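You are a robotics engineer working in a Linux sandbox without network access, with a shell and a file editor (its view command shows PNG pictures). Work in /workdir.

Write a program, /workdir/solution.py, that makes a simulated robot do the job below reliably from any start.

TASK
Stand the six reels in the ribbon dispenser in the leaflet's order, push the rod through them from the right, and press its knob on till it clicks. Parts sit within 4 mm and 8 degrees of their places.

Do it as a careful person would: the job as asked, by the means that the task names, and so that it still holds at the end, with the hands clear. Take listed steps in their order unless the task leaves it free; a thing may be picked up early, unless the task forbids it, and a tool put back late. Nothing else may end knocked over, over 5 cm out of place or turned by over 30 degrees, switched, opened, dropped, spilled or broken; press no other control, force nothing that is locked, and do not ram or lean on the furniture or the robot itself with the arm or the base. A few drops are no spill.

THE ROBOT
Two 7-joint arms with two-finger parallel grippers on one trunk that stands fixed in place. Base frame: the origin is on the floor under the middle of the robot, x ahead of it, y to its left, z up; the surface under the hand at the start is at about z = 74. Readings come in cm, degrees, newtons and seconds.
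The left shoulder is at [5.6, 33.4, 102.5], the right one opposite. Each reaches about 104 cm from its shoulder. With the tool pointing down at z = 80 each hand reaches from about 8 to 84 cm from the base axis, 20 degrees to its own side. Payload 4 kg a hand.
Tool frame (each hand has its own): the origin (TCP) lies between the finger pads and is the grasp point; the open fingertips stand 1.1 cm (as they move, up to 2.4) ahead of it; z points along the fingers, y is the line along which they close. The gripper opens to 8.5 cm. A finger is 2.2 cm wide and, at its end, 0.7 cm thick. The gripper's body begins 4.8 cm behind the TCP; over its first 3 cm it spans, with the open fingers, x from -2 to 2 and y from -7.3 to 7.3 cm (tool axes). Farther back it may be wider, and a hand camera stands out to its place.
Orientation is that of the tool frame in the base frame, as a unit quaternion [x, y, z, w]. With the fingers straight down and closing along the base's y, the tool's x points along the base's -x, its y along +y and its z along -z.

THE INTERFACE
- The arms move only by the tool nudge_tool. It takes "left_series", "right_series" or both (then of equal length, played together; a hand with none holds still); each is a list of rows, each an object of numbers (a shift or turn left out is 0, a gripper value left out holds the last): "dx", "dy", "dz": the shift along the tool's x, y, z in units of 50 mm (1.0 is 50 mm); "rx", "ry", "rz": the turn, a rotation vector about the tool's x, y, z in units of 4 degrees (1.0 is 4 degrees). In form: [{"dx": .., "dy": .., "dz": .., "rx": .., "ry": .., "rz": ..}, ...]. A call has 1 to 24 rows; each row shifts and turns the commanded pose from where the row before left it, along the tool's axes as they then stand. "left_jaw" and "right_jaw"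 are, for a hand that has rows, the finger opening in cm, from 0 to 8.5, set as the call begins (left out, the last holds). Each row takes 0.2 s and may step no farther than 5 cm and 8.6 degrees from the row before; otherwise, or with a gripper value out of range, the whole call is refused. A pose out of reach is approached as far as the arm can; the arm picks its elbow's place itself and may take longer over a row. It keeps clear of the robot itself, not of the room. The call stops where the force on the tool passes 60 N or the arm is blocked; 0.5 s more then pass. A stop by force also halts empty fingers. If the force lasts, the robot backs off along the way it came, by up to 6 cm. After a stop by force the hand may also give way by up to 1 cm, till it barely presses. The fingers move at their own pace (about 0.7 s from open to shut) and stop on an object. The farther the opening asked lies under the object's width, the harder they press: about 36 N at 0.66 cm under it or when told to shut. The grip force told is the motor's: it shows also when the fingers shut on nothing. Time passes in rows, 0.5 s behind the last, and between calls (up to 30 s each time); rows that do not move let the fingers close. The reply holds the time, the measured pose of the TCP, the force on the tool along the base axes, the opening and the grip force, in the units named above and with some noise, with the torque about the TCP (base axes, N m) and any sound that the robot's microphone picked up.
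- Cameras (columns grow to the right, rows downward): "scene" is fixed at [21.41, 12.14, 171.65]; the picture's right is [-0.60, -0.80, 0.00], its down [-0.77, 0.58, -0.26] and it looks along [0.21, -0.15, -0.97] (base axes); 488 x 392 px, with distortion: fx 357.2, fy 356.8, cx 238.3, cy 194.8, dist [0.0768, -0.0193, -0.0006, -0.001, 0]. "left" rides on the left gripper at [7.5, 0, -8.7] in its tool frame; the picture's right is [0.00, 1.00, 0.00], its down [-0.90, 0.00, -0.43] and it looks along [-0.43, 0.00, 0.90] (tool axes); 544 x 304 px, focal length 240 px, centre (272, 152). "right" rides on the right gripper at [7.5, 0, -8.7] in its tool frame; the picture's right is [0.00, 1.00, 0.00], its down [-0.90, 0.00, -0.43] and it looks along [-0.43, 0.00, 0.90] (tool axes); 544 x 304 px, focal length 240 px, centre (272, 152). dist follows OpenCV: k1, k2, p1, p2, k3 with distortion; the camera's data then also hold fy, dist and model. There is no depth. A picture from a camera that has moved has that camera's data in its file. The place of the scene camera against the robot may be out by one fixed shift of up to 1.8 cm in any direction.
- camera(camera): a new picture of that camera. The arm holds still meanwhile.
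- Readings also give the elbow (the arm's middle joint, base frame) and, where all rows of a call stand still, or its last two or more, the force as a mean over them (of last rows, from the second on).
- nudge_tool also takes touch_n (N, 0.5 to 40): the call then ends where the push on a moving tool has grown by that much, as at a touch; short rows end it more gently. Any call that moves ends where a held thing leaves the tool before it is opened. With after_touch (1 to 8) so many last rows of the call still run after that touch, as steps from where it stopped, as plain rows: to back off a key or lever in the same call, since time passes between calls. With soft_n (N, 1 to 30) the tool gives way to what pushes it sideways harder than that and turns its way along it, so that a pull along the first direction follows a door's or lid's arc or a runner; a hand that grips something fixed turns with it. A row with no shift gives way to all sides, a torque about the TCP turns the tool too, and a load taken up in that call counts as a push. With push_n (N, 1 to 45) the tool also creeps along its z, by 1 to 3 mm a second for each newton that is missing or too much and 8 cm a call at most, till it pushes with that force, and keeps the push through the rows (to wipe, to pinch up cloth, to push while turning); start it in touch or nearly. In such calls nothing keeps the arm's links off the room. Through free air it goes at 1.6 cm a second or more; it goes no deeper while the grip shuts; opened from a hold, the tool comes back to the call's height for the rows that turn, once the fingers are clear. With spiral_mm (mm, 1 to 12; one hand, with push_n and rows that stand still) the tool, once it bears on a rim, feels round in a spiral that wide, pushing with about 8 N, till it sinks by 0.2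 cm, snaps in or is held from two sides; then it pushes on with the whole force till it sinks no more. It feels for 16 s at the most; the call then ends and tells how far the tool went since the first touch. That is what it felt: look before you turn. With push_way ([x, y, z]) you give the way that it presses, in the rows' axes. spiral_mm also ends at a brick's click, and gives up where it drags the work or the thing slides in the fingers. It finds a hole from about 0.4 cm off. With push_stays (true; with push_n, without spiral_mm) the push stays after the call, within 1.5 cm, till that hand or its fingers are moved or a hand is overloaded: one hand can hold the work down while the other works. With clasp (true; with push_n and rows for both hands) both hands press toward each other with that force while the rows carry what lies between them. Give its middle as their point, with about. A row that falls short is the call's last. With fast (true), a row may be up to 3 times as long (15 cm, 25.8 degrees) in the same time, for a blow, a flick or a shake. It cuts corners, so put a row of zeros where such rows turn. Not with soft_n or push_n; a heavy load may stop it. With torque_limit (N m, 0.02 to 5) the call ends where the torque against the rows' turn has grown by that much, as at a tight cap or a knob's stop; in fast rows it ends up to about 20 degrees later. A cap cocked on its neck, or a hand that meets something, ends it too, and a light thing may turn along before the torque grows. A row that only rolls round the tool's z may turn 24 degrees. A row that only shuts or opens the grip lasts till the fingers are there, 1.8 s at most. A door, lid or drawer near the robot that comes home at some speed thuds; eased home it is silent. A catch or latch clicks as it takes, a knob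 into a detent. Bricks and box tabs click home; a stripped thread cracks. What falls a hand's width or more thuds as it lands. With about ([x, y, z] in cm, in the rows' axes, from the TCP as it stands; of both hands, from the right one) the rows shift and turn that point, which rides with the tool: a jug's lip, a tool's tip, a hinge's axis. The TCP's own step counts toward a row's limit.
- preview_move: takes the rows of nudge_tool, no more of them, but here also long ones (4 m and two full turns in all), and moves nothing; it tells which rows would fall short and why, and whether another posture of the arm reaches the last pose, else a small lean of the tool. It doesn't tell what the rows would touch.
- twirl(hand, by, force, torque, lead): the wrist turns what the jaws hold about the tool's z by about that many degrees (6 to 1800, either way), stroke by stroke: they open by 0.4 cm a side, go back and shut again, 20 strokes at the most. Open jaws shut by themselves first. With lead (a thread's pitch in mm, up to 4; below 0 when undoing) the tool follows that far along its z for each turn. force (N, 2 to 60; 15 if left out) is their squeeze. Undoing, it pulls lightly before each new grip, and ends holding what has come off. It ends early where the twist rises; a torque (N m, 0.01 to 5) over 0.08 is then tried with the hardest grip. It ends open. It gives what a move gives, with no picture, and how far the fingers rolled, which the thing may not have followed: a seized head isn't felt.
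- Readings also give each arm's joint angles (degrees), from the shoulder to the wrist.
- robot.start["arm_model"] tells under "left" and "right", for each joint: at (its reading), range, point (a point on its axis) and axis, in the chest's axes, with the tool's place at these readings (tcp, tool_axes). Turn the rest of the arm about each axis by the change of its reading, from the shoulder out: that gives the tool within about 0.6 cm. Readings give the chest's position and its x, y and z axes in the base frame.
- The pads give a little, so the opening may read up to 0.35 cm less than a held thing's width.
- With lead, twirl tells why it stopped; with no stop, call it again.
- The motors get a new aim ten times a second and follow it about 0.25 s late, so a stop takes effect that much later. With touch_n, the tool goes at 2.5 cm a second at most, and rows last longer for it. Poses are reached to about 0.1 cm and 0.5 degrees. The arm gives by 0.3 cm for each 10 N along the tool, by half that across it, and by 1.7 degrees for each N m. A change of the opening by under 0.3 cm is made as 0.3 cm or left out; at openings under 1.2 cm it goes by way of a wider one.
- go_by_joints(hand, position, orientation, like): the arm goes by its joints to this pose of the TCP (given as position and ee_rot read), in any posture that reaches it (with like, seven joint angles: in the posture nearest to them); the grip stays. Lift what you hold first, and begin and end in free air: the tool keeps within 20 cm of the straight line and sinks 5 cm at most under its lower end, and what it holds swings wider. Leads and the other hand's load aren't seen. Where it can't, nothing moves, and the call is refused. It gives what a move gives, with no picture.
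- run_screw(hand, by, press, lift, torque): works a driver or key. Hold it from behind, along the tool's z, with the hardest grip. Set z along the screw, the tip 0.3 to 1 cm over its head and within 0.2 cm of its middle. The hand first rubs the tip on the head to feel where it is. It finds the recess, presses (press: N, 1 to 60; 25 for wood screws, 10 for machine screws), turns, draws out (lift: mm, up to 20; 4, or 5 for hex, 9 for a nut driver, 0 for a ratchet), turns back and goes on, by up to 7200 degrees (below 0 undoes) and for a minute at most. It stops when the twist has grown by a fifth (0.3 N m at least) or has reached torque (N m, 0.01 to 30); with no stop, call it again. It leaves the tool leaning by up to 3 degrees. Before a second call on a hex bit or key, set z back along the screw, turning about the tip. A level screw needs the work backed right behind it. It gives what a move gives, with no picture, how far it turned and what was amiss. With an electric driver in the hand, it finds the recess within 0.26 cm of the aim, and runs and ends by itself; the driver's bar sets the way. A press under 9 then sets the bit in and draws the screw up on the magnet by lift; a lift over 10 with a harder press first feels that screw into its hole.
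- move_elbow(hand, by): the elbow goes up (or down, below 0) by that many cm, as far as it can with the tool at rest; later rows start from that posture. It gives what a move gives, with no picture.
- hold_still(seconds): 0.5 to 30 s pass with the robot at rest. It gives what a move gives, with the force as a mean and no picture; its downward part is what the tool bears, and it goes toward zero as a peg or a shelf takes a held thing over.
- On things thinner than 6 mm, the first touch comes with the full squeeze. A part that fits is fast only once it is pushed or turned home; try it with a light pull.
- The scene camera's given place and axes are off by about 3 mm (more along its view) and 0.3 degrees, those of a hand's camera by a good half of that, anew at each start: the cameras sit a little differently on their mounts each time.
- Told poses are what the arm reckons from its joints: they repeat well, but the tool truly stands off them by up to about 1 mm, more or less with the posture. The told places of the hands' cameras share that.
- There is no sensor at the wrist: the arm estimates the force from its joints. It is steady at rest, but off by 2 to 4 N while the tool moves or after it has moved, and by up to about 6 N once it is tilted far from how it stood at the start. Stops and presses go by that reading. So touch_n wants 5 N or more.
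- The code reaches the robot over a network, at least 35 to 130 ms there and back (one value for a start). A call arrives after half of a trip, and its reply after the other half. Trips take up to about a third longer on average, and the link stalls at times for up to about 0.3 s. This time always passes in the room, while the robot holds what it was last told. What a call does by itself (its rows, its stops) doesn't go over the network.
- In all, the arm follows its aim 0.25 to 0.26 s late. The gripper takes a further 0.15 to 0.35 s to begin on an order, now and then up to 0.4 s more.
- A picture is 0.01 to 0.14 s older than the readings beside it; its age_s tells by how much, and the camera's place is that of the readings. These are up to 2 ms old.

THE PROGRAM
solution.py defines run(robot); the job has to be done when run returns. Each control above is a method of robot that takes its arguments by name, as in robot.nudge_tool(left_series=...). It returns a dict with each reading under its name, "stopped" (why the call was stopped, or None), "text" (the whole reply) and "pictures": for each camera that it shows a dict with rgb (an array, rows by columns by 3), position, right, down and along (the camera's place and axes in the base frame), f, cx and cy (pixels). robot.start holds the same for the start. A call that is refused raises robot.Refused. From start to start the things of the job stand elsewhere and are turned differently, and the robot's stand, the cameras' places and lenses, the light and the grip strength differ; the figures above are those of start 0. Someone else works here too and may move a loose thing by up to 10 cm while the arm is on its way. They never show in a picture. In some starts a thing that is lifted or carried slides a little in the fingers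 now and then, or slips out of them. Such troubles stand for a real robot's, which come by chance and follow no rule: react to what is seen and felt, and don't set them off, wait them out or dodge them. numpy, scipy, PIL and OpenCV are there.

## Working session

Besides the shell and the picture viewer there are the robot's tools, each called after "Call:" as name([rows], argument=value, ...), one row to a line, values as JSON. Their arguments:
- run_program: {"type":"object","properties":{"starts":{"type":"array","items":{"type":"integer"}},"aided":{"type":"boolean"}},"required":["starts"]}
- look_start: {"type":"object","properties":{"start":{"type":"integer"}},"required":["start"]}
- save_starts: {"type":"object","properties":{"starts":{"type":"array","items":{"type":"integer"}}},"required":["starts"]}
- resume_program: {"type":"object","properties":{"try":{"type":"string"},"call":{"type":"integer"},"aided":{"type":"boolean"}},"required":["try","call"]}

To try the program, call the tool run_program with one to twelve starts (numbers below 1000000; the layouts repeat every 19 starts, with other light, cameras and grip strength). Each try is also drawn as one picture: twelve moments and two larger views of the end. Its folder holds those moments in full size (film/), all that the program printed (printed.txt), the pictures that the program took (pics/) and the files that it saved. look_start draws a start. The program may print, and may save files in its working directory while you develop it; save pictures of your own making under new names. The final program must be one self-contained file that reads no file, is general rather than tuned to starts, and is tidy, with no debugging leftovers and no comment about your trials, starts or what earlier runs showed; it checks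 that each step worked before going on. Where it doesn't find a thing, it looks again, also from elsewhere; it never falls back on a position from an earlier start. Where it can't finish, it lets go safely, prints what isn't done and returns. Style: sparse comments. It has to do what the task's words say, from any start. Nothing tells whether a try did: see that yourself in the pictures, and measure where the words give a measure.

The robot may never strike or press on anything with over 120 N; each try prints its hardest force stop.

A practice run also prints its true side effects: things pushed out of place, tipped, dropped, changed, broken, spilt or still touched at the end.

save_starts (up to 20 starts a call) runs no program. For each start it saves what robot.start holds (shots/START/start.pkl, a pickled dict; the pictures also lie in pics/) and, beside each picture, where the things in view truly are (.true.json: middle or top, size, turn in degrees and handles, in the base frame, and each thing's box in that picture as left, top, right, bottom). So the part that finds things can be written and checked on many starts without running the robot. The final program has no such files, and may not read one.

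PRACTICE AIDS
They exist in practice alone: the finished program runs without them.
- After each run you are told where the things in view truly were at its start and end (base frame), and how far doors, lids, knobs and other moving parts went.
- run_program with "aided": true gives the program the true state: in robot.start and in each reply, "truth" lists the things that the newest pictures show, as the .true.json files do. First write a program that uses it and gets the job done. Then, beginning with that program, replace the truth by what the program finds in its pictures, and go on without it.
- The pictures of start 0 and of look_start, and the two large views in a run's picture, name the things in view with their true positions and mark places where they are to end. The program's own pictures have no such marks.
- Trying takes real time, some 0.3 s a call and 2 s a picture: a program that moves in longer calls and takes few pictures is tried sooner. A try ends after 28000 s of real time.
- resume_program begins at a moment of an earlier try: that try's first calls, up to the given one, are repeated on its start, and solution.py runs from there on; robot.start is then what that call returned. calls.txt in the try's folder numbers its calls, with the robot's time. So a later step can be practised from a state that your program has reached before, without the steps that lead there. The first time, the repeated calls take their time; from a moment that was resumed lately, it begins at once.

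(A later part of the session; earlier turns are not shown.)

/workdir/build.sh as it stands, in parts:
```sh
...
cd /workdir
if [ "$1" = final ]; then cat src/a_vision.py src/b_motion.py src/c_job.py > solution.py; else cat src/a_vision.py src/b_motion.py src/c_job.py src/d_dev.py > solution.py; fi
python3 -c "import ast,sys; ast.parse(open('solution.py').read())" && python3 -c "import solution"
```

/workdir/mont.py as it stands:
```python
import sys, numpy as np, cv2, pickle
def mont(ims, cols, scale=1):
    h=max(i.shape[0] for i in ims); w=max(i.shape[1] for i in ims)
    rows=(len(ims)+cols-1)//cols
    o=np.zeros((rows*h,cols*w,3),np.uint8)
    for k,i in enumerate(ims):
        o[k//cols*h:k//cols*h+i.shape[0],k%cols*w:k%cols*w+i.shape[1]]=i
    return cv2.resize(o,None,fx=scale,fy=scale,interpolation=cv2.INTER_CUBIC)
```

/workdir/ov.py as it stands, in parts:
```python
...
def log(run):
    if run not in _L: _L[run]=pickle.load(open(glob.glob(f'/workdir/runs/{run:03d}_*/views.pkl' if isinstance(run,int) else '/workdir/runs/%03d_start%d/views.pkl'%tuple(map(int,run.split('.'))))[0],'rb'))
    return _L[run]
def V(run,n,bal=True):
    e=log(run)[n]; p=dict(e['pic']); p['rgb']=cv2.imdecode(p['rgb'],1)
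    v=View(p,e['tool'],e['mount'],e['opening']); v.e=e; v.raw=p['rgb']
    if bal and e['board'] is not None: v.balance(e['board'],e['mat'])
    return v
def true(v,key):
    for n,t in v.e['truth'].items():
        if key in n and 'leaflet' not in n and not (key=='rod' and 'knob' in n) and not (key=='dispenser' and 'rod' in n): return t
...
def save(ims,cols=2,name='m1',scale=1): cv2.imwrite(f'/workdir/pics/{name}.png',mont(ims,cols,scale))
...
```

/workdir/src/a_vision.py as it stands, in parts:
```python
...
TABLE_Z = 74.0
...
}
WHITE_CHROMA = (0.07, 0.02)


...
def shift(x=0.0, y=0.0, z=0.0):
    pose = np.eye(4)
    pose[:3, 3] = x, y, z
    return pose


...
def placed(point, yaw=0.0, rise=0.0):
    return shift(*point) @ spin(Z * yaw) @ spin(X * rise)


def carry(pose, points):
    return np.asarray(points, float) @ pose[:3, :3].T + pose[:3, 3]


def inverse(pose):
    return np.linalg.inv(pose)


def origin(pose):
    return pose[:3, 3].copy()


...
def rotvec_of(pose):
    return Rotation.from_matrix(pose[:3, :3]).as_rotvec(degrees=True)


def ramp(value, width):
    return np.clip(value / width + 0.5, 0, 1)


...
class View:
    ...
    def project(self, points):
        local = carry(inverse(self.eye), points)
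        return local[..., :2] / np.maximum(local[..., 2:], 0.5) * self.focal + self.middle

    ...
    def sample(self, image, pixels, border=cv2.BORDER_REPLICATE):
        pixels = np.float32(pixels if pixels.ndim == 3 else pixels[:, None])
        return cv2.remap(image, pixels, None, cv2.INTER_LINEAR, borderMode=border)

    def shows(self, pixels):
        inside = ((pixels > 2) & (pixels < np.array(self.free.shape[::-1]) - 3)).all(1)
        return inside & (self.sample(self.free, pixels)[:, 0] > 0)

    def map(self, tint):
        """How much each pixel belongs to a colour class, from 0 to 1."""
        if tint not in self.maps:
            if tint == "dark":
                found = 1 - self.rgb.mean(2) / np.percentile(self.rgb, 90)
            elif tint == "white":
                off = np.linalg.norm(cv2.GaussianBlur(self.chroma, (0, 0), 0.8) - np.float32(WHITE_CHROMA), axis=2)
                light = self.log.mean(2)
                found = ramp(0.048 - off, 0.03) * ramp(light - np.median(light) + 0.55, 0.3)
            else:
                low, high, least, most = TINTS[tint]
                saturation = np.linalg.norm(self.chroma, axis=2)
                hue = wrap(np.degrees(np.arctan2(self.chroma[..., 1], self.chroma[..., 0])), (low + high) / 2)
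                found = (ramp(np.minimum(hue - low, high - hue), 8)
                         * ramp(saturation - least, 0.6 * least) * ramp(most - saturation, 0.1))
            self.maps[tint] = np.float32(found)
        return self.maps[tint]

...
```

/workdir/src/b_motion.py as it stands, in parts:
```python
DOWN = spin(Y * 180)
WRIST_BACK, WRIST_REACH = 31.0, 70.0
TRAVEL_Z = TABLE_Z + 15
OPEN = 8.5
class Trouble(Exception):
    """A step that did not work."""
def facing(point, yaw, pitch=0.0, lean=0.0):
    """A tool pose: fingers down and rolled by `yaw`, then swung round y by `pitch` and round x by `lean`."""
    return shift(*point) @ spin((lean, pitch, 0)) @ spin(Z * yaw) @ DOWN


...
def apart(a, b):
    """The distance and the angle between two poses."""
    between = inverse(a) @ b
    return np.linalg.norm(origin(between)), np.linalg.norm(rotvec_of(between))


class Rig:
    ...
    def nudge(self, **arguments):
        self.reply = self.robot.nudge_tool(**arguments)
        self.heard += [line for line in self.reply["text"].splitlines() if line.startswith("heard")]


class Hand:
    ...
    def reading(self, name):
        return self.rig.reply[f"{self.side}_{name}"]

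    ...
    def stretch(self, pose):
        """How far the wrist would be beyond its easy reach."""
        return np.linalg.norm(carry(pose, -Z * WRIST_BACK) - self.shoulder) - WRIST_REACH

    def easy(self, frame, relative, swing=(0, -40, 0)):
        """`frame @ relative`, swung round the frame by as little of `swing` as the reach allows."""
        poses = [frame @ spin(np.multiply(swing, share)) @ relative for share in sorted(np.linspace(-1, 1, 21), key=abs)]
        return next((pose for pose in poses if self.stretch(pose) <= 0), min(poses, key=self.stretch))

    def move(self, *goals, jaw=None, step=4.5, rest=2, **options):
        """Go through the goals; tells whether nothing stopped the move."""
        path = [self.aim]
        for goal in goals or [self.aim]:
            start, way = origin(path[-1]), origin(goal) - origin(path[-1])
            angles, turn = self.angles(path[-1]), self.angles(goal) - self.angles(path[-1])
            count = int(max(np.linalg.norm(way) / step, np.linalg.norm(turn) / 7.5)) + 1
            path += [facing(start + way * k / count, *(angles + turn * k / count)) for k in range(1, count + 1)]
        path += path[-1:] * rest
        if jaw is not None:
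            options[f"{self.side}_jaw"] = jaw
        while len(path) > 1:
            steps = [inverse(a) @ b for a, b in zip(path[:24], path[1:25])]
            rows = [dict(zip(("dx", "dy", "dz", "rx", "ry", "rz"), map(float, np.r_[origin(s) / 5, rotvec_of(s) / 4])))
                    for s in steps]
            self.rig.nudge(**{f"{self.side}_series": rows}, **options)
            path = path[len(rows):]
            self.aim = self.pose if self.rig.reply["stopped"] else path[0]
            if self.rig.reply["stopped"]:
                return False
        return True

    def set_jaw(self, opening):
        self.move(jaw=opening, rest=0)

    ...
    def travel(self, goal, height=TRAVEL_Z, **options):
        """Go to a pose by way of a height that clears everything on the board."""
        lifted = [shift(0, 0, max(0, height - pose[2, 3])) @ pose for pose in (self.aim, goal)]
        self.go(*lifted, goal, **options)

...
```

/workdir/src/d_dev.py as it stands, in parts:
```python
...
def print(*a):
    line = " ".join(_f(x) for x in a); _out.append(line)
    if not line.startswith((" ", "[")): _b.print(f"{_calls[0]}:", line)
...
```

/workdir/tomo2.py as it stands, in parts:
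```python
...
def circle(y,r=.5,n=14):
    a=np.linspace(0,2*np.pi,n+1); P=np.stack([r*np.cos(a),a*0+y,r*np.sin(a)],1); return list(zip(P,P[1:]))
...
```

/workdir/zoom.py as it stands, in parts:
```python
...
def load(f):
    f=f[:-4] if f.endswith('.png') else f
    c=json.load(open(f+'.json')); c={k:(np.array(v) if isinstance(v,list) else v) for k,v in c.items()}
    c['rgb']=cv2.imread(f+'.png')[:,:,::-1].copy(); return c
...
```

View /workdir/pics/m1.png

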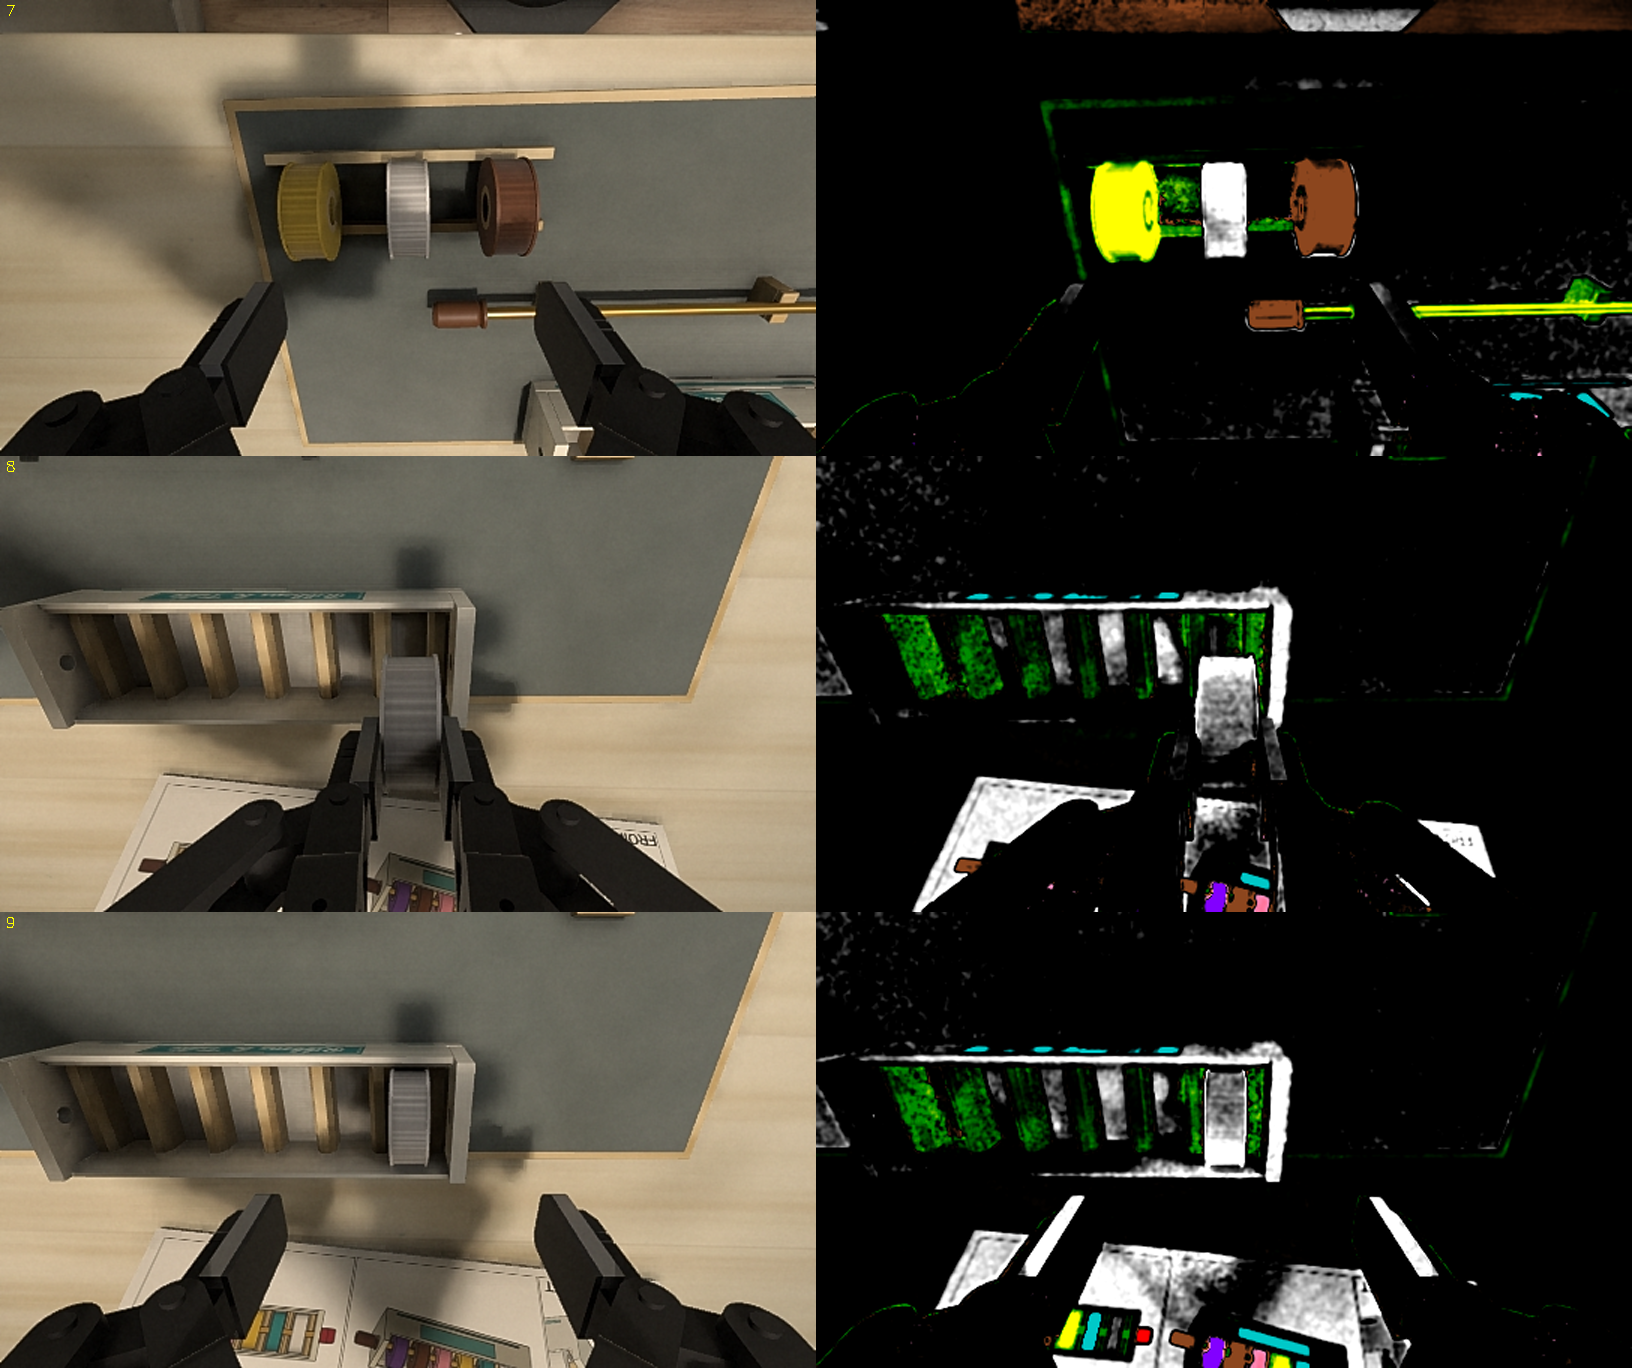

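```bash
cd /workdir && sed -n 15,36p runs/014_start2/printed.txt | cut -c1-170 | grep -v "spot v"; grep -rh -i -m3 "preview\|would" runs/00[1-5]*/printed.txt | cut -c1-330 | head -12; python3 - <<'E'
import pickle
s=pickle.load(open('shots/0/start.pkl','rb'))
for k,v in s['arm_model']['left'].items(): print(k,v)
E
```

```text
[7] straighten
   follow_dispenser (v5) ([ 49.31 -11.3   78.47] yaw 179.8 rise 0.0, 0.82) TRUE [49.3, -11.3, 77.3] 90.0 0
[9] take right dispenser
      !14 ['stopped in row 6 (right hand): the held thing left the tool; the commanded pose is now the measured one']
Trouble: the right hand was stopped: stopped in row 6 (right hand): the held thing left the tool; the commanded pose is now the measured one
[14] let_go
      !18 ["stopped in row 2 (right hand): the force on the tool changed by as much as was asked; the commanded pose now lies on the row's line, as far along as the tool 
[21] search_dispenser right
   find_dispenser (v6) ([ 49.39 -11.3   78.47] yaw 179.8 rise 0.0, 0.85) TRUE [49.4, -11.3, 77.3] 90.0 0
[25] straighten
   follow_dispenser (v7) ([ 49.4  -11.3   78.47] yaw 179.9 rise 0.0, 0.80) TRUE [49.4, -11.3, 77.3] 90.0 0
[27] take right dispenser
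   follow_dispenser (v8) ([ 50.46 -11.25  78.47] yaw -1.5 rise -0.0, 0.75) TRUE [50.4, -11.3, 77.3] -91.0 0
[38] stand_reel 0
at [-49.41, 32.05, -85.95, 87.87, 31.96, 89.58, 144.03]
range [[-175.0, 175.0], [-126.0, 126.0], [-175.0, 175.0], [2.0, 145.0], [-175.0, 175.0], [-117.0, 117.0], [-175.0, 175.0]]
point [[6.0, 33.0, -12.84], [5.59, 33.35, 0.0], [12.37, 42.24, 17.83], [19.32, 50.28, 36.0], [35.86, 37.59, 36.21], [44.42, 31.34, 36.15], [44.42, 31.31, 19.4]]
axis [[0.0, 0.0, -1.0], [-0.7594, 0.6506, 0.0], [0.3453, 0.403, 0.8476], [0.4964, 0.688, -0.5294], [0.8087, -0.5881, -0.006], [0.5881, 0.8088, -0.0001], [0.001, -0.0008, -1.0]]
slides [False, False, False, False, False, False, False]
tcp [44.44, 31.3, 5.2]
tool_axes [[-1.0, 0.0009, -0.001], [0.0009, 1.0, -0.0008], [0.001, -0.0008, -1.0]]
```

```bash
cd /workdir && cat > t9.py <<'E'
from ov import *
import matplotlib; matplotlib.use('Agg'); import matplotlib.pyplot as plt
runs=['13.0']+['14.%d'%k for k in range(1,7)]
fig,ax=plt.subplots(2,4,figsize=(18,9))
for a,run in zip(ax.ravel(),runs):
    for n in range(2,len(log(run))):
        v=V(run,n); t=true(v,'white'); B=v.e['board']
        if not t or B is None: continue
        P=placed(t['centre'],t['yaw']); eye=carry(inverse(P),origin(v.eye))
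        if abs(eye[1])>25: continue
        ang=np.arctan2(eye[0],eye[2])+np.linspace(-.9,.9,7)
        px=v.project(carry(P,[(2.5*np.sin(q),0,2.5*np.cos(q)) for q in ang]))
        ch=cv2.GaussianBlur(v.chroma,(0,0),.8)
        if v.shows(px).all():
            c=v.sample(ch,px)[:,0]; a.plot(c[:,0],c[:,1],'m.',ms=3)
        pts=np.random.rand(25,3)*(26,56,0)-(13,28,0); px=v.project(carry(B,pts)); px=px[v.shows(px)]
        if len(px): c=v.sample(ch,px)[:,0]; a.plot(c[:,0],c[:,1],'g.',ms=2)
        pts=np.random.rand(10,3)*(26,8,0)-(13,-31,.6); pts[::2,1]*=-1; px=v.project(carry(B,pts)); px=px[v.shows(px)]
        if len(px): c=v.sample(ch,px)[:,0]; a.plot(c[:,0],c[:,1],'.',color='orange',ms=2)
    a.set_xlim(-.2,.3); a.set_ylim(-.3,.2); a.grid(); a.set_title(run); a.set_aspect(1)
plt.tight_layout(); plt.savefig('pics/m1.png',dpi=90)
E
python3 t9.py
```

```text
Traceback (most recent call last):
  File "/workdir/t9.py", line 2, in <module>
    import matplotlib; matplotlib.use('Agg'); import matplotlib.pyplot as plt
    ^^^^^^^^^^^^^^^^^
ModuleNotFoundError: No module named 'matplotlib'
```

View /workdir/pics/m1.png

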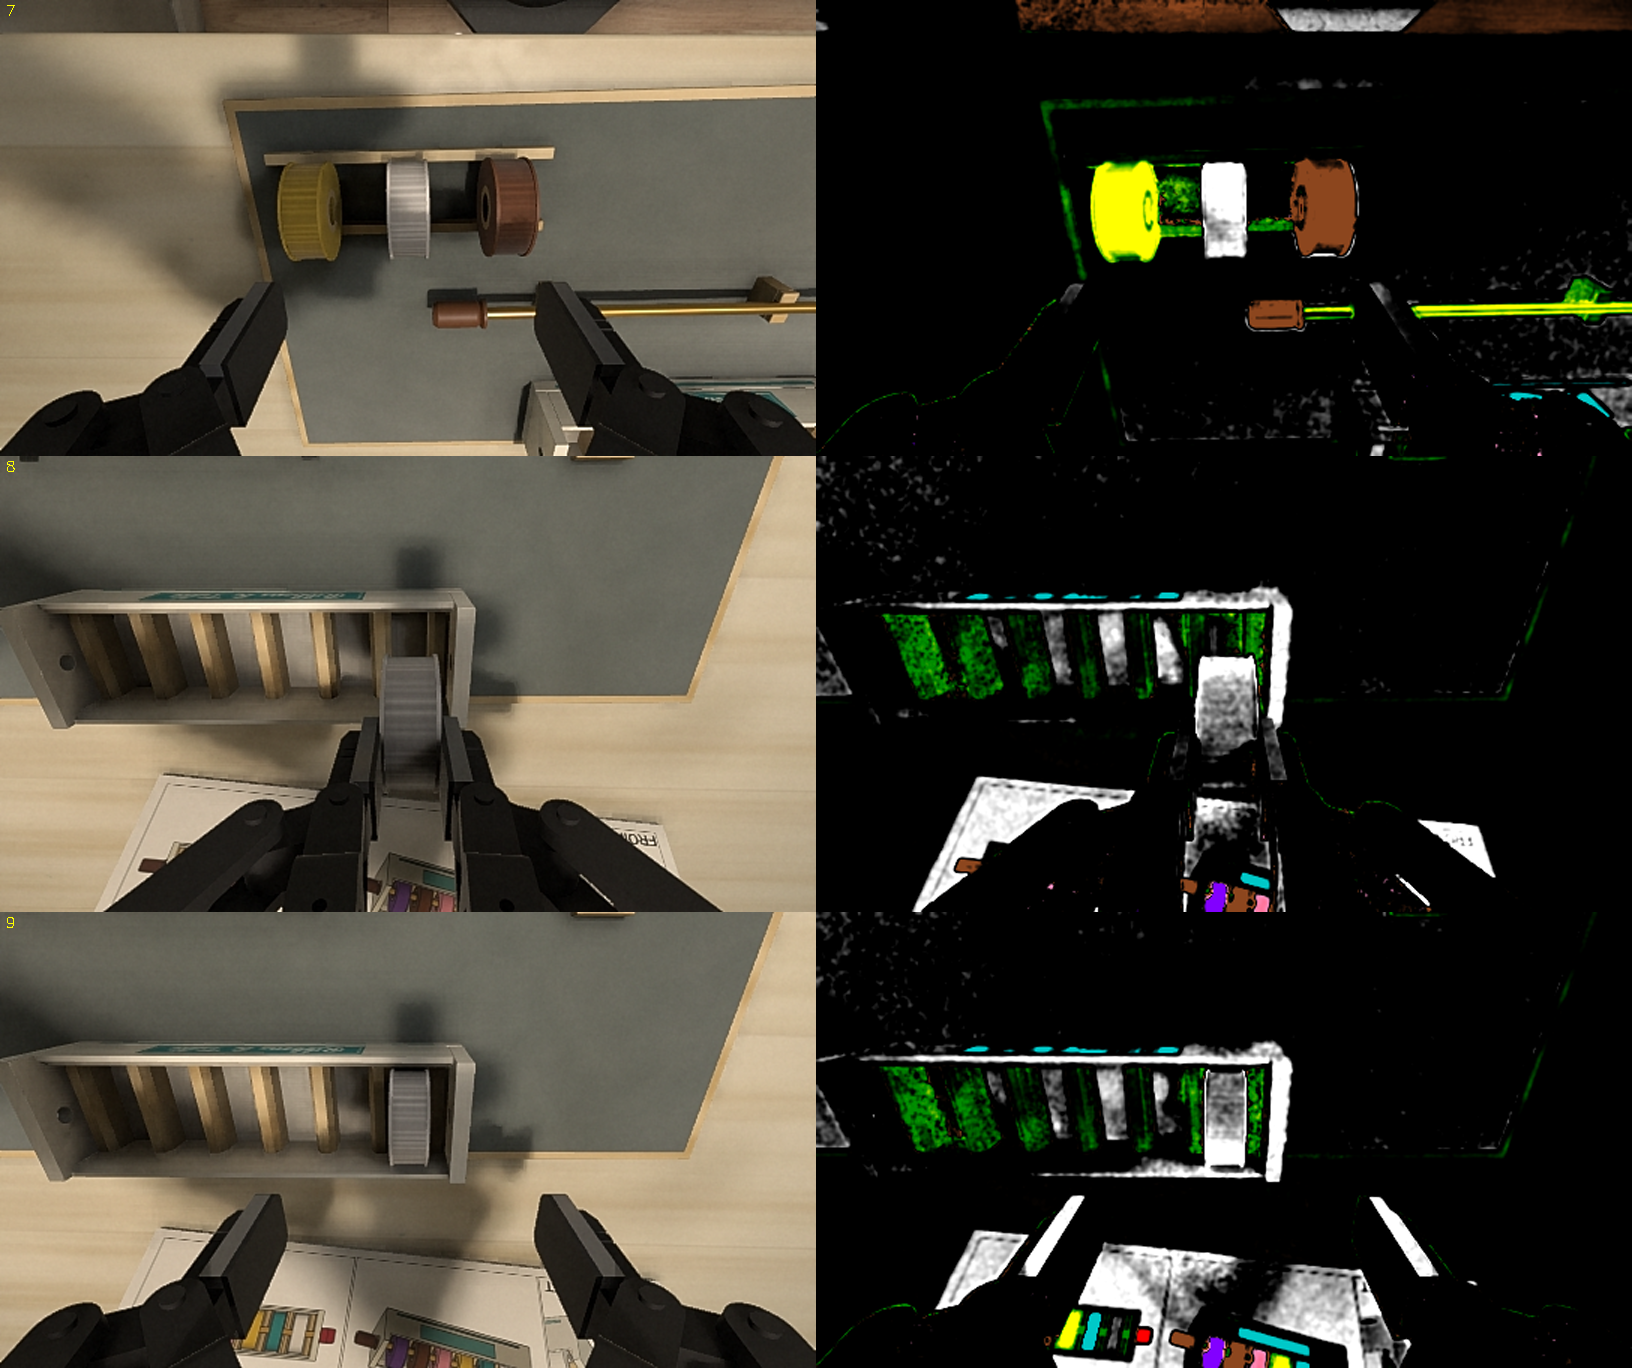

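```bash
cd /workdir && cat > t9.py <<'E'
from ov import *
runs=sys.argv[1:]
ims=[]
for run in runs:
    im=np.full((400,400,3),255,np.uint8)
    def xy(c): return int((c[0]+.2)*800),int((.2-c[1])*800)
    for g in np.arange(-.3,.31,.1): cv2.line(im,xy((g,-1)),xy((g,1)),(220,)*3 if abs(g)>.01 else (0,0,0)); cv2.line(im,xy((-1,g)),xy((1,g)),(220,)*3 if abs(g)>.01 else (0,0,0))
    def plot(c,col):
        for q in c: cv2.circle(im,xy(q),1,col,-1)
    for n in range(3,len(log(run))):
        v=V(run,n); t=true(v,'white'); B=v.e['board']
        if not t or B is None: continue
        P=placed(t['centre'],t['yaw']); eye=carry(inverse(P),origin(v.eye))
        if abs(eye[1])>25: continue
        ang=np.arctan2(eye[0],eye[2])+np.linspace(-.9,.9,7)
        px=v.project(carry(P,[(2.5*np.sin(q),0,2.5*np.cos(q)) for q in ang]))
        ch=cv2.GaussianBlur(v.chroma,(0,0),.8)
        for pts,col in ((np.random.rand(25,3)*(26,56,0)-(13,28,0),(0,160,0)),((np.random.rand(10,3)*(26,8,0)-(13,-31,.6))*(1,(-1)**n,1),(0,160,255))):
            p=v.project(carry(B,pts)); p=p[v.shows(p)]
            if len(p): plot(v.sample(ch,p)[:,0],col)
        if v.shows(px).all(): plot(v.sample(ch,px)[:,0],(200,0,200))
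    cv2.putText(im,run,(5,15),0,.5,0); ims.append(im)
save(ims,4)
E
python3 t9.py 13.0 14.{1,2,3,4,5,6}
```

```text
(no output)
```

View /workdir/pics/m1.png

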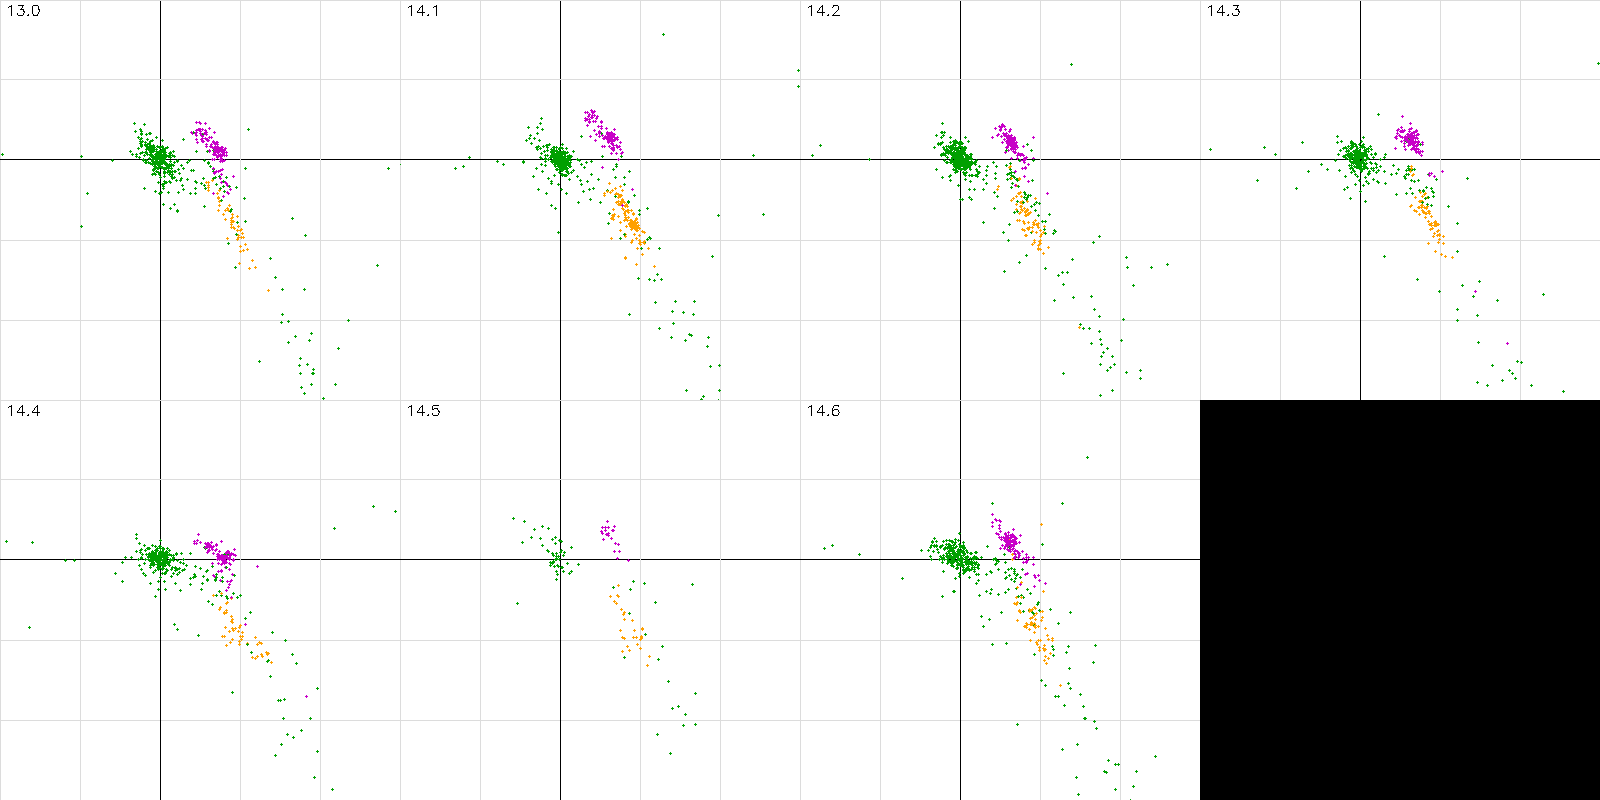

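```bash
cd /workdir && grep -l preview_move -r --include=*.py . | head; grep -rh -A2 "preview" runs/00*/printed.txt | head -5; for f in $(grep -l preview_move runs/*/calls.txt); do echo $f; head -c 1500 $(dirname $f)/printed.txt; done; python3 - <<'E'
import json,glob
for k in range(19):
    t=json.load(open(glob.glob(f'shots/{k}/pics/*scene.true.json')[0]))
    t=t if isinstance(t,list) else t.get('things',t)
    d={x['name']:x for x in t}
    f=lambda n:next((x['centre'][:2] for m,x in d.items() if m.startswith(n)),None)
    print(k,f('ribbon'),f('reel project'),f('dispenser leaflet'))
E
```

```text
0 [55.4, -5.5] [46.4, -9.0] [80.2, -8.1]
1 [51.8, -5.6] [40.9, -7.2] [74.3, 3.0]
2 [49.3, -11.3] [44.1, -12.4] [72.8, -13.1]
3 [46.7, -5.3] [36.7, -9.6] [67.8, -19.9]
4 [48.4, -22.6] [38.4, -16.0] [67.4, -25.7]
5 [48.7, 6.2] [38.6, -4.6] [70.2, -8.8]
6 [56.2, -6.8] [49.0, -4.1] [81.3, -3.6]
7 [75.5, -11.7] [65.8, -17.3] None
8 [56.1, 0.0] [48.5, -10.4] [77.7, -0.4]
9 [63.7, -5.4] [52.8, -16.2] None
10 [54.3, 1.4] [43.1, -11.0] [75.4, -1.4]
11 [46.5, -12.5] [37.5, -16.1] [66.9, -16.3]
12 [57.1, -9.7] [48.0, -12.9] [81.0, -7.4]
13 [47.1, -2.2] [37.5, -8.0] [66.3, 2.8]
14 [56.0, -11.2] [47.0, -14.7] [79.1, -8.7]
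15 [48.5, -13.7] [37.7, -16.9] [70.3, -9.6]
16 [61.9, -2.2] [54.1, -13.8] None
17 [47.1, -8.7] [37.0, -17.0] [70.9, -8.9]
18 [63.6, -10.9] [51.3, -18.7] [85.0, -16.2]
```

```bash
cd /workdir && python3 - <<'E'
s=open('src/b_motion.py').read()
a=s.index('    def move(self'); b=s.index('    def set_jaw')
s=s[:a]+'''    def path(self, goals, step, swing):
        """Poses from the commanded one through the goals, at most a step and a swing apart."""
        path = [self.aim]
        for goal in goals:
            start, way = origin(path[-1]), origin(goal) - origin(path[-1])
            angles, turn = self.angles(path[-1]), self.angles(goal) - self.angles(path[-1])
            count = int(max(np.linalg.norm(way) / step, np.linalg.norm(turn) / swing)) + 1
            path += [facing(start + way * k / count, *(angles + turn * k / count)) for k in range(1, count + 1)]
        return path

    def series(self, path):
        steps = [inverse(a) @ b for a, b in zip(path[:24], path[1:25])]
        rows = [np.r_[origin(step) / 5, rotvec_of(step) / 4].tolist() for step in steps]
        return {f"{self.side}_series": [dict(zip(("dx", "dy", "dz", "rx", "ry", "rz"), row)) for row in rows]}

    def reaches(self, *goals):
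        return "short" not in self.rig.robot.preview_move(**self.series(self.path(goals, 40, 60)))["text"]

    def move(self, *goals, jaw=None, step=4.5, rest=2, **options):
        """Go through the goals; tells whether nothing stopped the move."""
        path = self.path(goals or [self.aim], step, 7.5)
        path += path[-1:] * rest
        if jaw is not None:
            options[f"{self.side}_jaw"] = jaw
        while len(path) > 1:
            self.rig.nudge(**self.series(path), **options)
            stopped, path = self.rig.reply["stopped"], path[min(24, len(path) - 1):]
            self.aim = self.pose if stopped else path[0]
            if stopped and "left the tool" in stopped:
                name, self.load = self.load, None
                raise Trouble(f"the {name} has slipped out of the {self.side} hand")
            if stopped:
                return False
        return True

'''+s[b:]
open('src/b_motion.py','w').write(s)
s=open('src/a_vision.py').read()
s=s.replace("WHITE_CHROMA = (0.07, 0.02)\n","")
s=s.replace('''                off = np.linalg.norm(cv2.GaussianBlur(self.chroma, (0, 0), 0.8) - np.float32(WHITE_CHROMA), axis=2)
                light = self.log.mean(2)
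                found = ramp(0.048 - off, 0.03) * ramp(light - np.median(light) + 0.55, 0.3)
''','''                # White is a little more magenta than the mat and bluer than wood, in warm or cool light.
                red, blue = cv2.split(cv2.GaussianBlur(self.chroma, (0, 0), 0.8))
                light = self.log.mean(2)
                found = (ramp(0.038 - abs(0.82 * red + 0.57 * blue - 0.072), 0.025) * ramp(0.07 - abs(blue - 0.05), 0.03)
                         * ramp(light - np.median(light) + 0.55, 0.3))
''')
open('src/a_vision.py','w').write(s)
E
cat src/a_vision.py src/b_motion.py src/c_job.py > solution.py; cat >> solution.py <<'E'

def run(robot):
    rig=Rig(robot); out=[]
    for hand in (rig.left,rig.right):
        other=rig.right if hand is rig.left else rig.left
        other.travel(facing((40,other.sign*45-8,102),0)); hand.travel(facing((42,hand.sign*15-8,100),0))
        for k,g in enumerate((facing((45,0,90),0),facing((20,-60*hand.sign,80),0))):
            r=robot.preview_move(**hand.series(hand.path([g],40,60)))
            if hand is rig.left: print(list(r), r["text"][:600])
        for yaw in (0,180):
            out.append(f"{hand.side} yaw {yaw}")
            for x in (22,27,32,40,50):
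                row=""
                for y in range(30,-55,-7):
                    g=facing((x,y,80.8),yaw)
                    row+="#" if hand.reaches(shift(0,0,8)@g,g) else "."
                out.append(f"{x} {row}")
    print("\n".join(out))
E
```

```text
(no output)
```

Call:
run_program(starts=[5], aided=true)

```text
start 5: the program ran to its end; ended at 37 s after 268 calls; force stops 0; side effects: none; picture: runs/015_start5/film.png
truly, at the start (base frame, cm): ribbon dispenser middle [48.7, 6.2, 77.3], turned 94.0 degrees; white tulle reel middle [28.7, -24.1, 77.3], turned -2.0 degrees; teal tulle reel middle [30.0, 20.7, 77.3], turned -2.0 degrees; yellow satin reel middle [28.6, -29.3, 77.3], turned -2.0 degrees; pink lace reel middle [29.7, 10.3, 77.3], turned -2.0 degrees; brown velvet reel middle [28.8, -18.9, 77.3], turned -2.0 degrees; purple satin reel middle [29.8, 15.5, 77.3], turned -2.0 degrees; dispenser rod middle [36.9, -8.9, 76.6], turned 178.0 degrees; rod knob middle [37.5, 15.5, 76.2], turned 158.0 degrees; reel project board middle [38.6, -4.6, 75.3], turned -92.0 degrees; dispenser leaflet middle [70.2, -8.8, 87.3], turned -101.0 degrees
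truly, at the end (base frame, cm): ribbon dispenser middle [48.7, 6.2, 77.3], turned 94.0 degrees; white tulle reel middle [28.7, -24.1, 77.3], turned -2.0 degrees; yellow satin reel middle [28.6, -29.3, 77.3], turned -2.0 degrees; pink lace reel middle [29.7, 10.3, 77.3], turned -2.0 degrees; brown velvet reel middle [28.8, -18.9, 77.3], turned -2.0 degrees; purple satin reel middle [29.8, 15.5, 77.3], turned -2.0 degrees; dispenser rod middle [36.9, -8.9, 76.6], turned 178.0 degrees; rod knob middle [37.5, 15.5, 76.2], turned 158.0 degrees; reel project board middle [38.6, -4.6, 75.3], turned -92.0 degrees; dispenser leaflet middle [70.2, -8.8, 87.3], turned -101.0 degrees
['stopped', 'text', 'every row is in reach', 'truth', 'pictures'] every row is in reach
['stopped', 'text', 'left hand would fall short', 'truth', 'pictures'] left hand would fall short: row 1, 2 (row 1: joint 6, 7 at its end (1 is at the shoulder); short by 22.8 cm and 0.0 degrees; no clear posture reaches the last pose from here)
left yaw 0
22 ..###........
27 .#####.......
32 ######.......
40 ######.......
50 #####........
left yaw 180
22 .............
27 .............
32 .............
40 .............
50 .............
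right yaw 0
22 .#######...##
27 #########.###
32 .############
40 .############
50 .############
right yaw 180
22 .#######...##
27 #########.###
32 .############
40 .############
50 .############
```

```bash
cd /workdir && python3 - <<'E'
import pickle,numpy as np
np.set_printoptions(suppress=True,precision=0,linewidth=200)
for k in range(39):
    s=pickle.load(open(f'shots/{k}/start.pkl','rb'))
    if k<19 or k in (24,): print(k,np.array(s['left_position']),np.array(s['left_joint angles']),np.array(s['left_elbow']),np.array(s['right_position']),np.array(s['right_joint angles']),np.array(s['right_elbow']))
    else:
        o=pickle.load(open(f'shots/{k%19}/start.pkl','rb')); 
        if abs(np.array(o['left_joint angles'])-s['left_joint angles']).max()>5 or abs(np.array(o['right_joint angles'])-s['right_joint angles']).max()>5: print(k,'differs')
E
```

```text
0 [ 44.  31. 108.] [-49.  32. -86.  88.  32.  90. 144.] [ 19.  50. 139.] [ 43. -16. 105.] [ -8.  19. -44.  88.  13.  78. 143.] [ 19. -35. 142.]
1 [ 46.  30. 109.] [-17.  14. -28.  84.   7.  84. 168.] [ 15.  36. 143.] [ 45.  -8. 103.] [ 18.  25. -23.  80.  10.  77. 139.] [ 23. -28. 141.]
2 [ 49.  23. 105.] [-12.  24. -39.  81.  15.  80. 153.] [ 22.  37. 141.] [ 52. -16. 102.] [ -3.  32. -41.  76.  20.  80. 143.] [ 28. -35. 139.]
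3 [ 41.  21. 109.] [  1.   9. -21.  90.   3.  82. 158.] [ 12.  34. 144.] [ 45. -10. 107.] [ 15.  22. -25.  77.   9.  84. 141.] [ 21. -30. 142.]
4 [ 45.  10. 104.] [ 14.  22. -25.  81.  10.  79. 141.] [ 21.  30. 142.] [ 46. -29. 109.] [-41.  30. -79.  83.  30.  90. 145.] [ 21. -47. 139.]
5 [ 51.  42. 103.] [  21.   27.   51.   84.  -21.   79. -149.] [ 24.  27. 140.] [ 37.  -4. 111.] [ 43.  16.   1.  77.  -0.  87. 138.] [ 15. -26. 143.]
6 [ 43.  33. 108.] [-55.  35. -94.  89.  34.  93. 143.] [ 18.  53. 138.] [ 54.  -8. 100.] [ 11.  36. -31.  68.  18.  80. 140.] [ 30. -29. 136.]
7 [ 52.  17. 100.] [ -6.  32. -43.  80.  22.  76. 142.] [ 28.  36. 138.] [ 48. -25. 104.] [-26.  27. -57.  86.  23.  79. 148.] [ 23. -42. 140.]
8 [ 47.  28. 109.] [-25.  19. -46.  81.  14.  86. 159.] [ 18.  39. 142.] [ 45.  -8. 110.] [ 21.  22. -18.  71.   7.  88. 142.] [ 21. -28. 142.]
9 [ 48.  26. 105.] [-22.  23. -47.  86.  17.  79. 154.] [ 20.  40. 142.] [ 44. -13. 107.] [ -0.  21. -41.  81.  14.  82. 139.] [ 21. -34. 142.]
10 [ 48.  33. 108.] [  46.   24.   71.   84.  -22.   88. -156.] [ 19.  21. 141.] [ 45. -11. 110.] [ 10.  21. -30.  74.  10.  88. 141.] [ 21. -31. 142.]
11 [ 49.  23. 101.] [-21.  30. -54.  87.  25.  76. 144.] [ 25.  41. 139.] [ 42. -19. 108.] [-20.  18. -57.  87.  16.  83. 142.] [ 18. -38. 143.]
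12 [ 43.  15. 109.] [ -3.  18. -39.  81.  11.  85. 144.] [ 18.  34. 143.] [ 49. -24. 101.] [-26.  31. -60.  88.  28.  77. 143.] [ 25. -43. 139.]
13 [ 48.  39. 109.] [  35.   22.   65.   82.  -20.   88. -151.] [ 20.  24. 141.] [ 44. -12. 108.] [  7.  20. -32.  78.  11.  85. 142.] [ 20. -32. 142.]
14 [ 53.  25. 101.] [-18.  32. -46.  81.  23.  77. 151.] [ 26.  40. 139.] [ 50. -28. 105.] [-29.  30. -59.  81.  26.  83. 150.] [ 24. -44. 139.]
15 [ 44.  12. 105.] [ -0.  23. -43.  83.  16.  80. 137.] [ 22.  34. 141.] [ 47. -28. 101.] [-40.  40. -83.  93.  40.  83. 133.] [ 26. -51. 135.]
16 [ 47.  27. 105.] [138. -45.  82.  90.  45.  96. 127.] [ 29.  52. 132.] [ 43. -16. 110.] [ -8.  18. -46.  80.  13.  87. 143.] [ 18. -35. 143.]
17 [ 48.  25. 104.] [-16.  22. -39.  86.  14.  77. 155.] [ 21.  38. 142.] [ 51. -18. 104.] [ -9.  31. -47.  76.  22.  82. 143.] [ 27. -37. 139.]
18 [ 52.  14. 100.] [  2.  32. -35.  77.  18.  76. 143.] [ 28.  33. 138.] [ 48. -26. 107.] [-32.  29. -67.  82.  27.  86. 145.] [ 22. -44. 140.]
19 differs
20 differs
21 differs
22 differs
23 differs
24 [ 47.  42. 105.] [  32.   23.   64.   90.  -21.   80. -145.] [ 21.  25. 141.] [ 37.  -4. 109.] [ 43.  16.   0.  79.   0.  85. 137.] [ 15. -25. 143.]
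25 differs
26 differs
27 differs
28 differs
29 differs
30 differs
31 differs
32 differs
33 differs
34 differs
35 differs
36 differs
37 differs
38 differs
```

```bash
cd /workdir && python3 - <<'E'
import pickle,numpy as np
np.set_printoptions(suppress=True,precision=0,linewidth=200)
for k in range(19,39):
    s=pickle.load(open(f'shots/{k}/start.pkl','rb'))
    for h in ('left','right'):
        q=np.array(s[h+'_joint angles'])
        if q[6]<0 or q[1]<0 or abs(q[2])>90 or q[5]<0: print(k,h,np.array(s[h+'_position']),q)
E
python3 - <<'E'
s=open('/workdir/src/b_motion.py').read()
s=s.replace("WRIST_BACK, WRIST_REACH = 31.0, 70.0\n","WRIST_BACK, WRIST_REACH = 31.0, (28.0, 70.0)\nPOSTURE = [0, 15, 0, 90, 0, 80, 90]\n")
s=s.replace('''        """How far the wrist would be beyond its easy reach."""
        return np.linalg.norm(carry(pose, -Z * WRIST_BACK) - self.shoulder) - WRIST_REACH
''','''        """How far the wrist would be outside its easy reach."""
        distance = np.linalg.norm(carry(pose, -Z * WRIST_BACK) - self.shoulder)
        return max(WRIST_REACH[0] - distance, distance - WRIST_REACH[1])
''')
s=s.replace('''    def path(self, goals''','''    def settle(self):
        """Take up the posture, elbow up, in which the wrist has the range that `angles` assumes."""
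        for x, y, z in ((40, 30, 30), (44, 24, 34), (36, 36, 38), (46, 36, 28)):
            goal = facing((x, y * self.sign, TABLE_Z + z), 90 * self.sign)
            try:
                self.rig.reply = self.rig.robot.go_by_joints(
                    hand=self.side, position=origin(goal).tolist(), like=POSTURE,
                    orientation=Rotation.from_matrix(goal[:3, :3]).as_quat().tolist())
            except self.rig.robot.Refused:
                continue
            self.aim = self.pose
            if np.allclose(self.reading("joint angles"), POSTURE, atol=90):
                return

    def path(self, goals''')
open('/workdir/src/b_motion.py','w').write(s)
E
cd /workdir; cat src/a_vision.py src/b_motion.py src/c_job.py > solution.py; cat >> solution.py <<'E'

def run(robot):
    rig=Rig(robot); out=[]
    for hand in (rig.left,rig.right):
        t=rig.reply["time"]; hand.settle(); print(np.round(hand.reading("joint angles")), origin(hand.pose).round(1), rig.reply["time"]-t, rig.reply["stopped"])
    if rig.robot.start["left_position"][1]<40: return
    for hand in (rig.left,rig.right):
        other=rig.right if hand is rig.left else rig.left
        other.travel(facing((40,other.sign*45-8,102),90*other.sign)); hand.travel(facing((42,hand.sign*15-8,100),90*hand.sign))
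        for yaw in (0,180):
            out.append(f"{hand.side} yaw {yaw}")
            for x in (22,27,32,40,50):
                row=""
                for y in range(30,-55,-7):
                    g=hand.easy(shift(x,y,77.3),facing((0,0,3.5),yaw))
                    row+="#" if hand.reaches(shift(0,0,8)@g,g) else "."
                out.append(f"{x} {row}")
    print("\n".join(out))
E
```

```text
21 left [ 47.  27. 107.] [138. -36.  94.  86.  36.  91. 137.]
24 left [ 47.  42. 105.] [  32.   23.   64.   90.  -21.   80. -145.]
25 left [ 50.  38. 108.] [  33.   25.   63.   80.  -22.   88. -152.]
32 left [ 45.  37. 104.] [  44.   22.   71.   95.  -21.   78. -150.]
```

Call:
run_program(starts=[5,16], aided=true)

```text
start 5: the program ran to its end; ended at 49 s after 266 calls; force stops 0; side effects: none; picture: runs/016_start5/film.png
truly, at the start (base frame, cm): ribbon dispenser middle [48.7, 6.2, 77.3], turned 94.0 degrees; white tulle reel middle [28.7, -24.1, 77.3], turned -2.0 degrees; teal tulle reel middle [30.0, 20.7, 77.3], turned -2.0 degrees; yellow satin reel middle [28.6, -29.3, 77.3], turned -2.0 degrees; pink lace reel middle [29.7, 10.3, 77.3], turned -2.0 degrees; brown velvet reel middle [28.8, -18.9, 77.3], turned -2.0 degrees; purple satin reel middle [29.8, 15.5, 77.3], turned -2.0 degrees; dispenser rod middle [36.9, -8.9, 76.6], turned 178.0 degrees; rod knob middle [37.5, 15.5, 76.2], turned 158.0 degrees; reel project board middle [38.6, -4.6, 75.3], turned -92.0 degrees; dispenser leaflet middle [70.2, -8.8, 87.3], turned -101.0 degrees
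truly, at the end (base frame, cm): ribbon dispenser middle [48.7, 6.2, 77.3], turned 94.0 degrees; white tulle reel middle [28.7, -24.1, 77.3], turned -2.0 degrees; teal tulle reel middle [30.0, 20.7, 77.3], turned -2.0 degrees; yellow satin reel middle [28.6, -29.3, 77.3], turned -2.0 degrees; pink lace reel middle [29.7, 10.3, 77.3], turned -2.0 degrees; brown velvet reel middle [28.8, -18.9, 77.3], turned -2.0 degrees; purple satin reel middle [29.8, 15.5, 77.3], turned -2.0 degrees; dispenser rod middle [36.9, -8.9, 76.6], turned 178.0 degrees; rod knob middle [37.5, 15.5, 76.2], turned 158.0 degrees; reel project board middle [38.6, -4.6, 75.3], turned -92.0 degrees; dispenser leaflet middle [70.2, -8.8, 87.3], turned -101.0 degrees
[  6.   6.   1. 102.  -0.  73.  86.] [ 40.  30. 104.] 12.5 None
[  6.   6.   2. 102.  -0.  73.  86.] [ 39.9 -30.  104. ] 3.4000000000000004 None
left yaw 0
22 ##########...
27 ##########...
32 ##########...
40 ##########...
50 ##########...
left yaw 180
22 ##########...
27 ##########...
32 ##########...
40 ##########...
50 ##########...
right yaw 0
22 #############
27 #############
32 .############
40 .############
50 .############
right yaw 180
22 #############
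27 #############
32 .############
40 ..###########
50 .############

start 16: the program ran to its end; ended at 10 s after 2 calls; force stops 0; side effects: none; picture: runs/016_start16/film.png
truly, at the start (base frame, cm): ribbon dispenser middle [61.9, -2.2, 77.3], turned -108.0 degrees; white tulle reel middle [44.5, -33.4, 77.3], turned -1.0 degrees; teal tulle reel middle [45.1, 11.4, 77.3], turned -1.0 degrees; yellow satin reel middle [44.4, -38.6, 77.3], turned -1.0 degrees; pink lace reel middle [45.0, 1.0, 77.3], turned -1.0 degrees; brown velvet reel middle [44.6, -28.2, 77.3], turned -1.0 degrees; purple satin reel middle [45.1, 6.2, 77.3], turned -1.0 degrees; dispenser rod middle [52.5, -18.1, 76.6], turned 179.0 degrees; rod knob middle [52.8, 6.3, 76.2], turned 159.0 degrees; reel project board middle [54.1, -13.8, 75.3], turned -91.0 degrees
truly, at the end (base frame, cm): ribbon dispenser middle [61.9, -2.2, 77.3], turned -108.0 degrees; white tulle reel middle [44.5, -33.4, 77.3], turned -1.0 degrees; teal tulle reel middle [45.1, 11.4, 77.3], turned -1.0 degrees; yellow satin reel middle [44.4, -38.6, 77.3], turned -1.0 degrees; pink lace reel middle [45.0, 1.0, 77.3], turned -1.0 degrees; brown velvet reel middle [44.6, -28.2, 77.3], turned -1.0 degrees; purple satin reel middle [45.1, 6.2, 77.3], turned -1.0 degrees; dispenser rod middle [52.5, -18.1, 76.6], turned 179.0 degrees; rod knob middle [52.8, 6.3, 76.2], turned 159.0 degrees; reel project board middle [54.1, -13.8, 75.3], turned -91.0 degrees
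[  7.   6.   2. 102.  -0.  72.  85.] [ 40.   30.  103.9] 6.7 None
[ -0.   6.  -5. 102.   1.  72.  85.] [ 40.  -30.1 104. ] 3.6000000000000005 None
```

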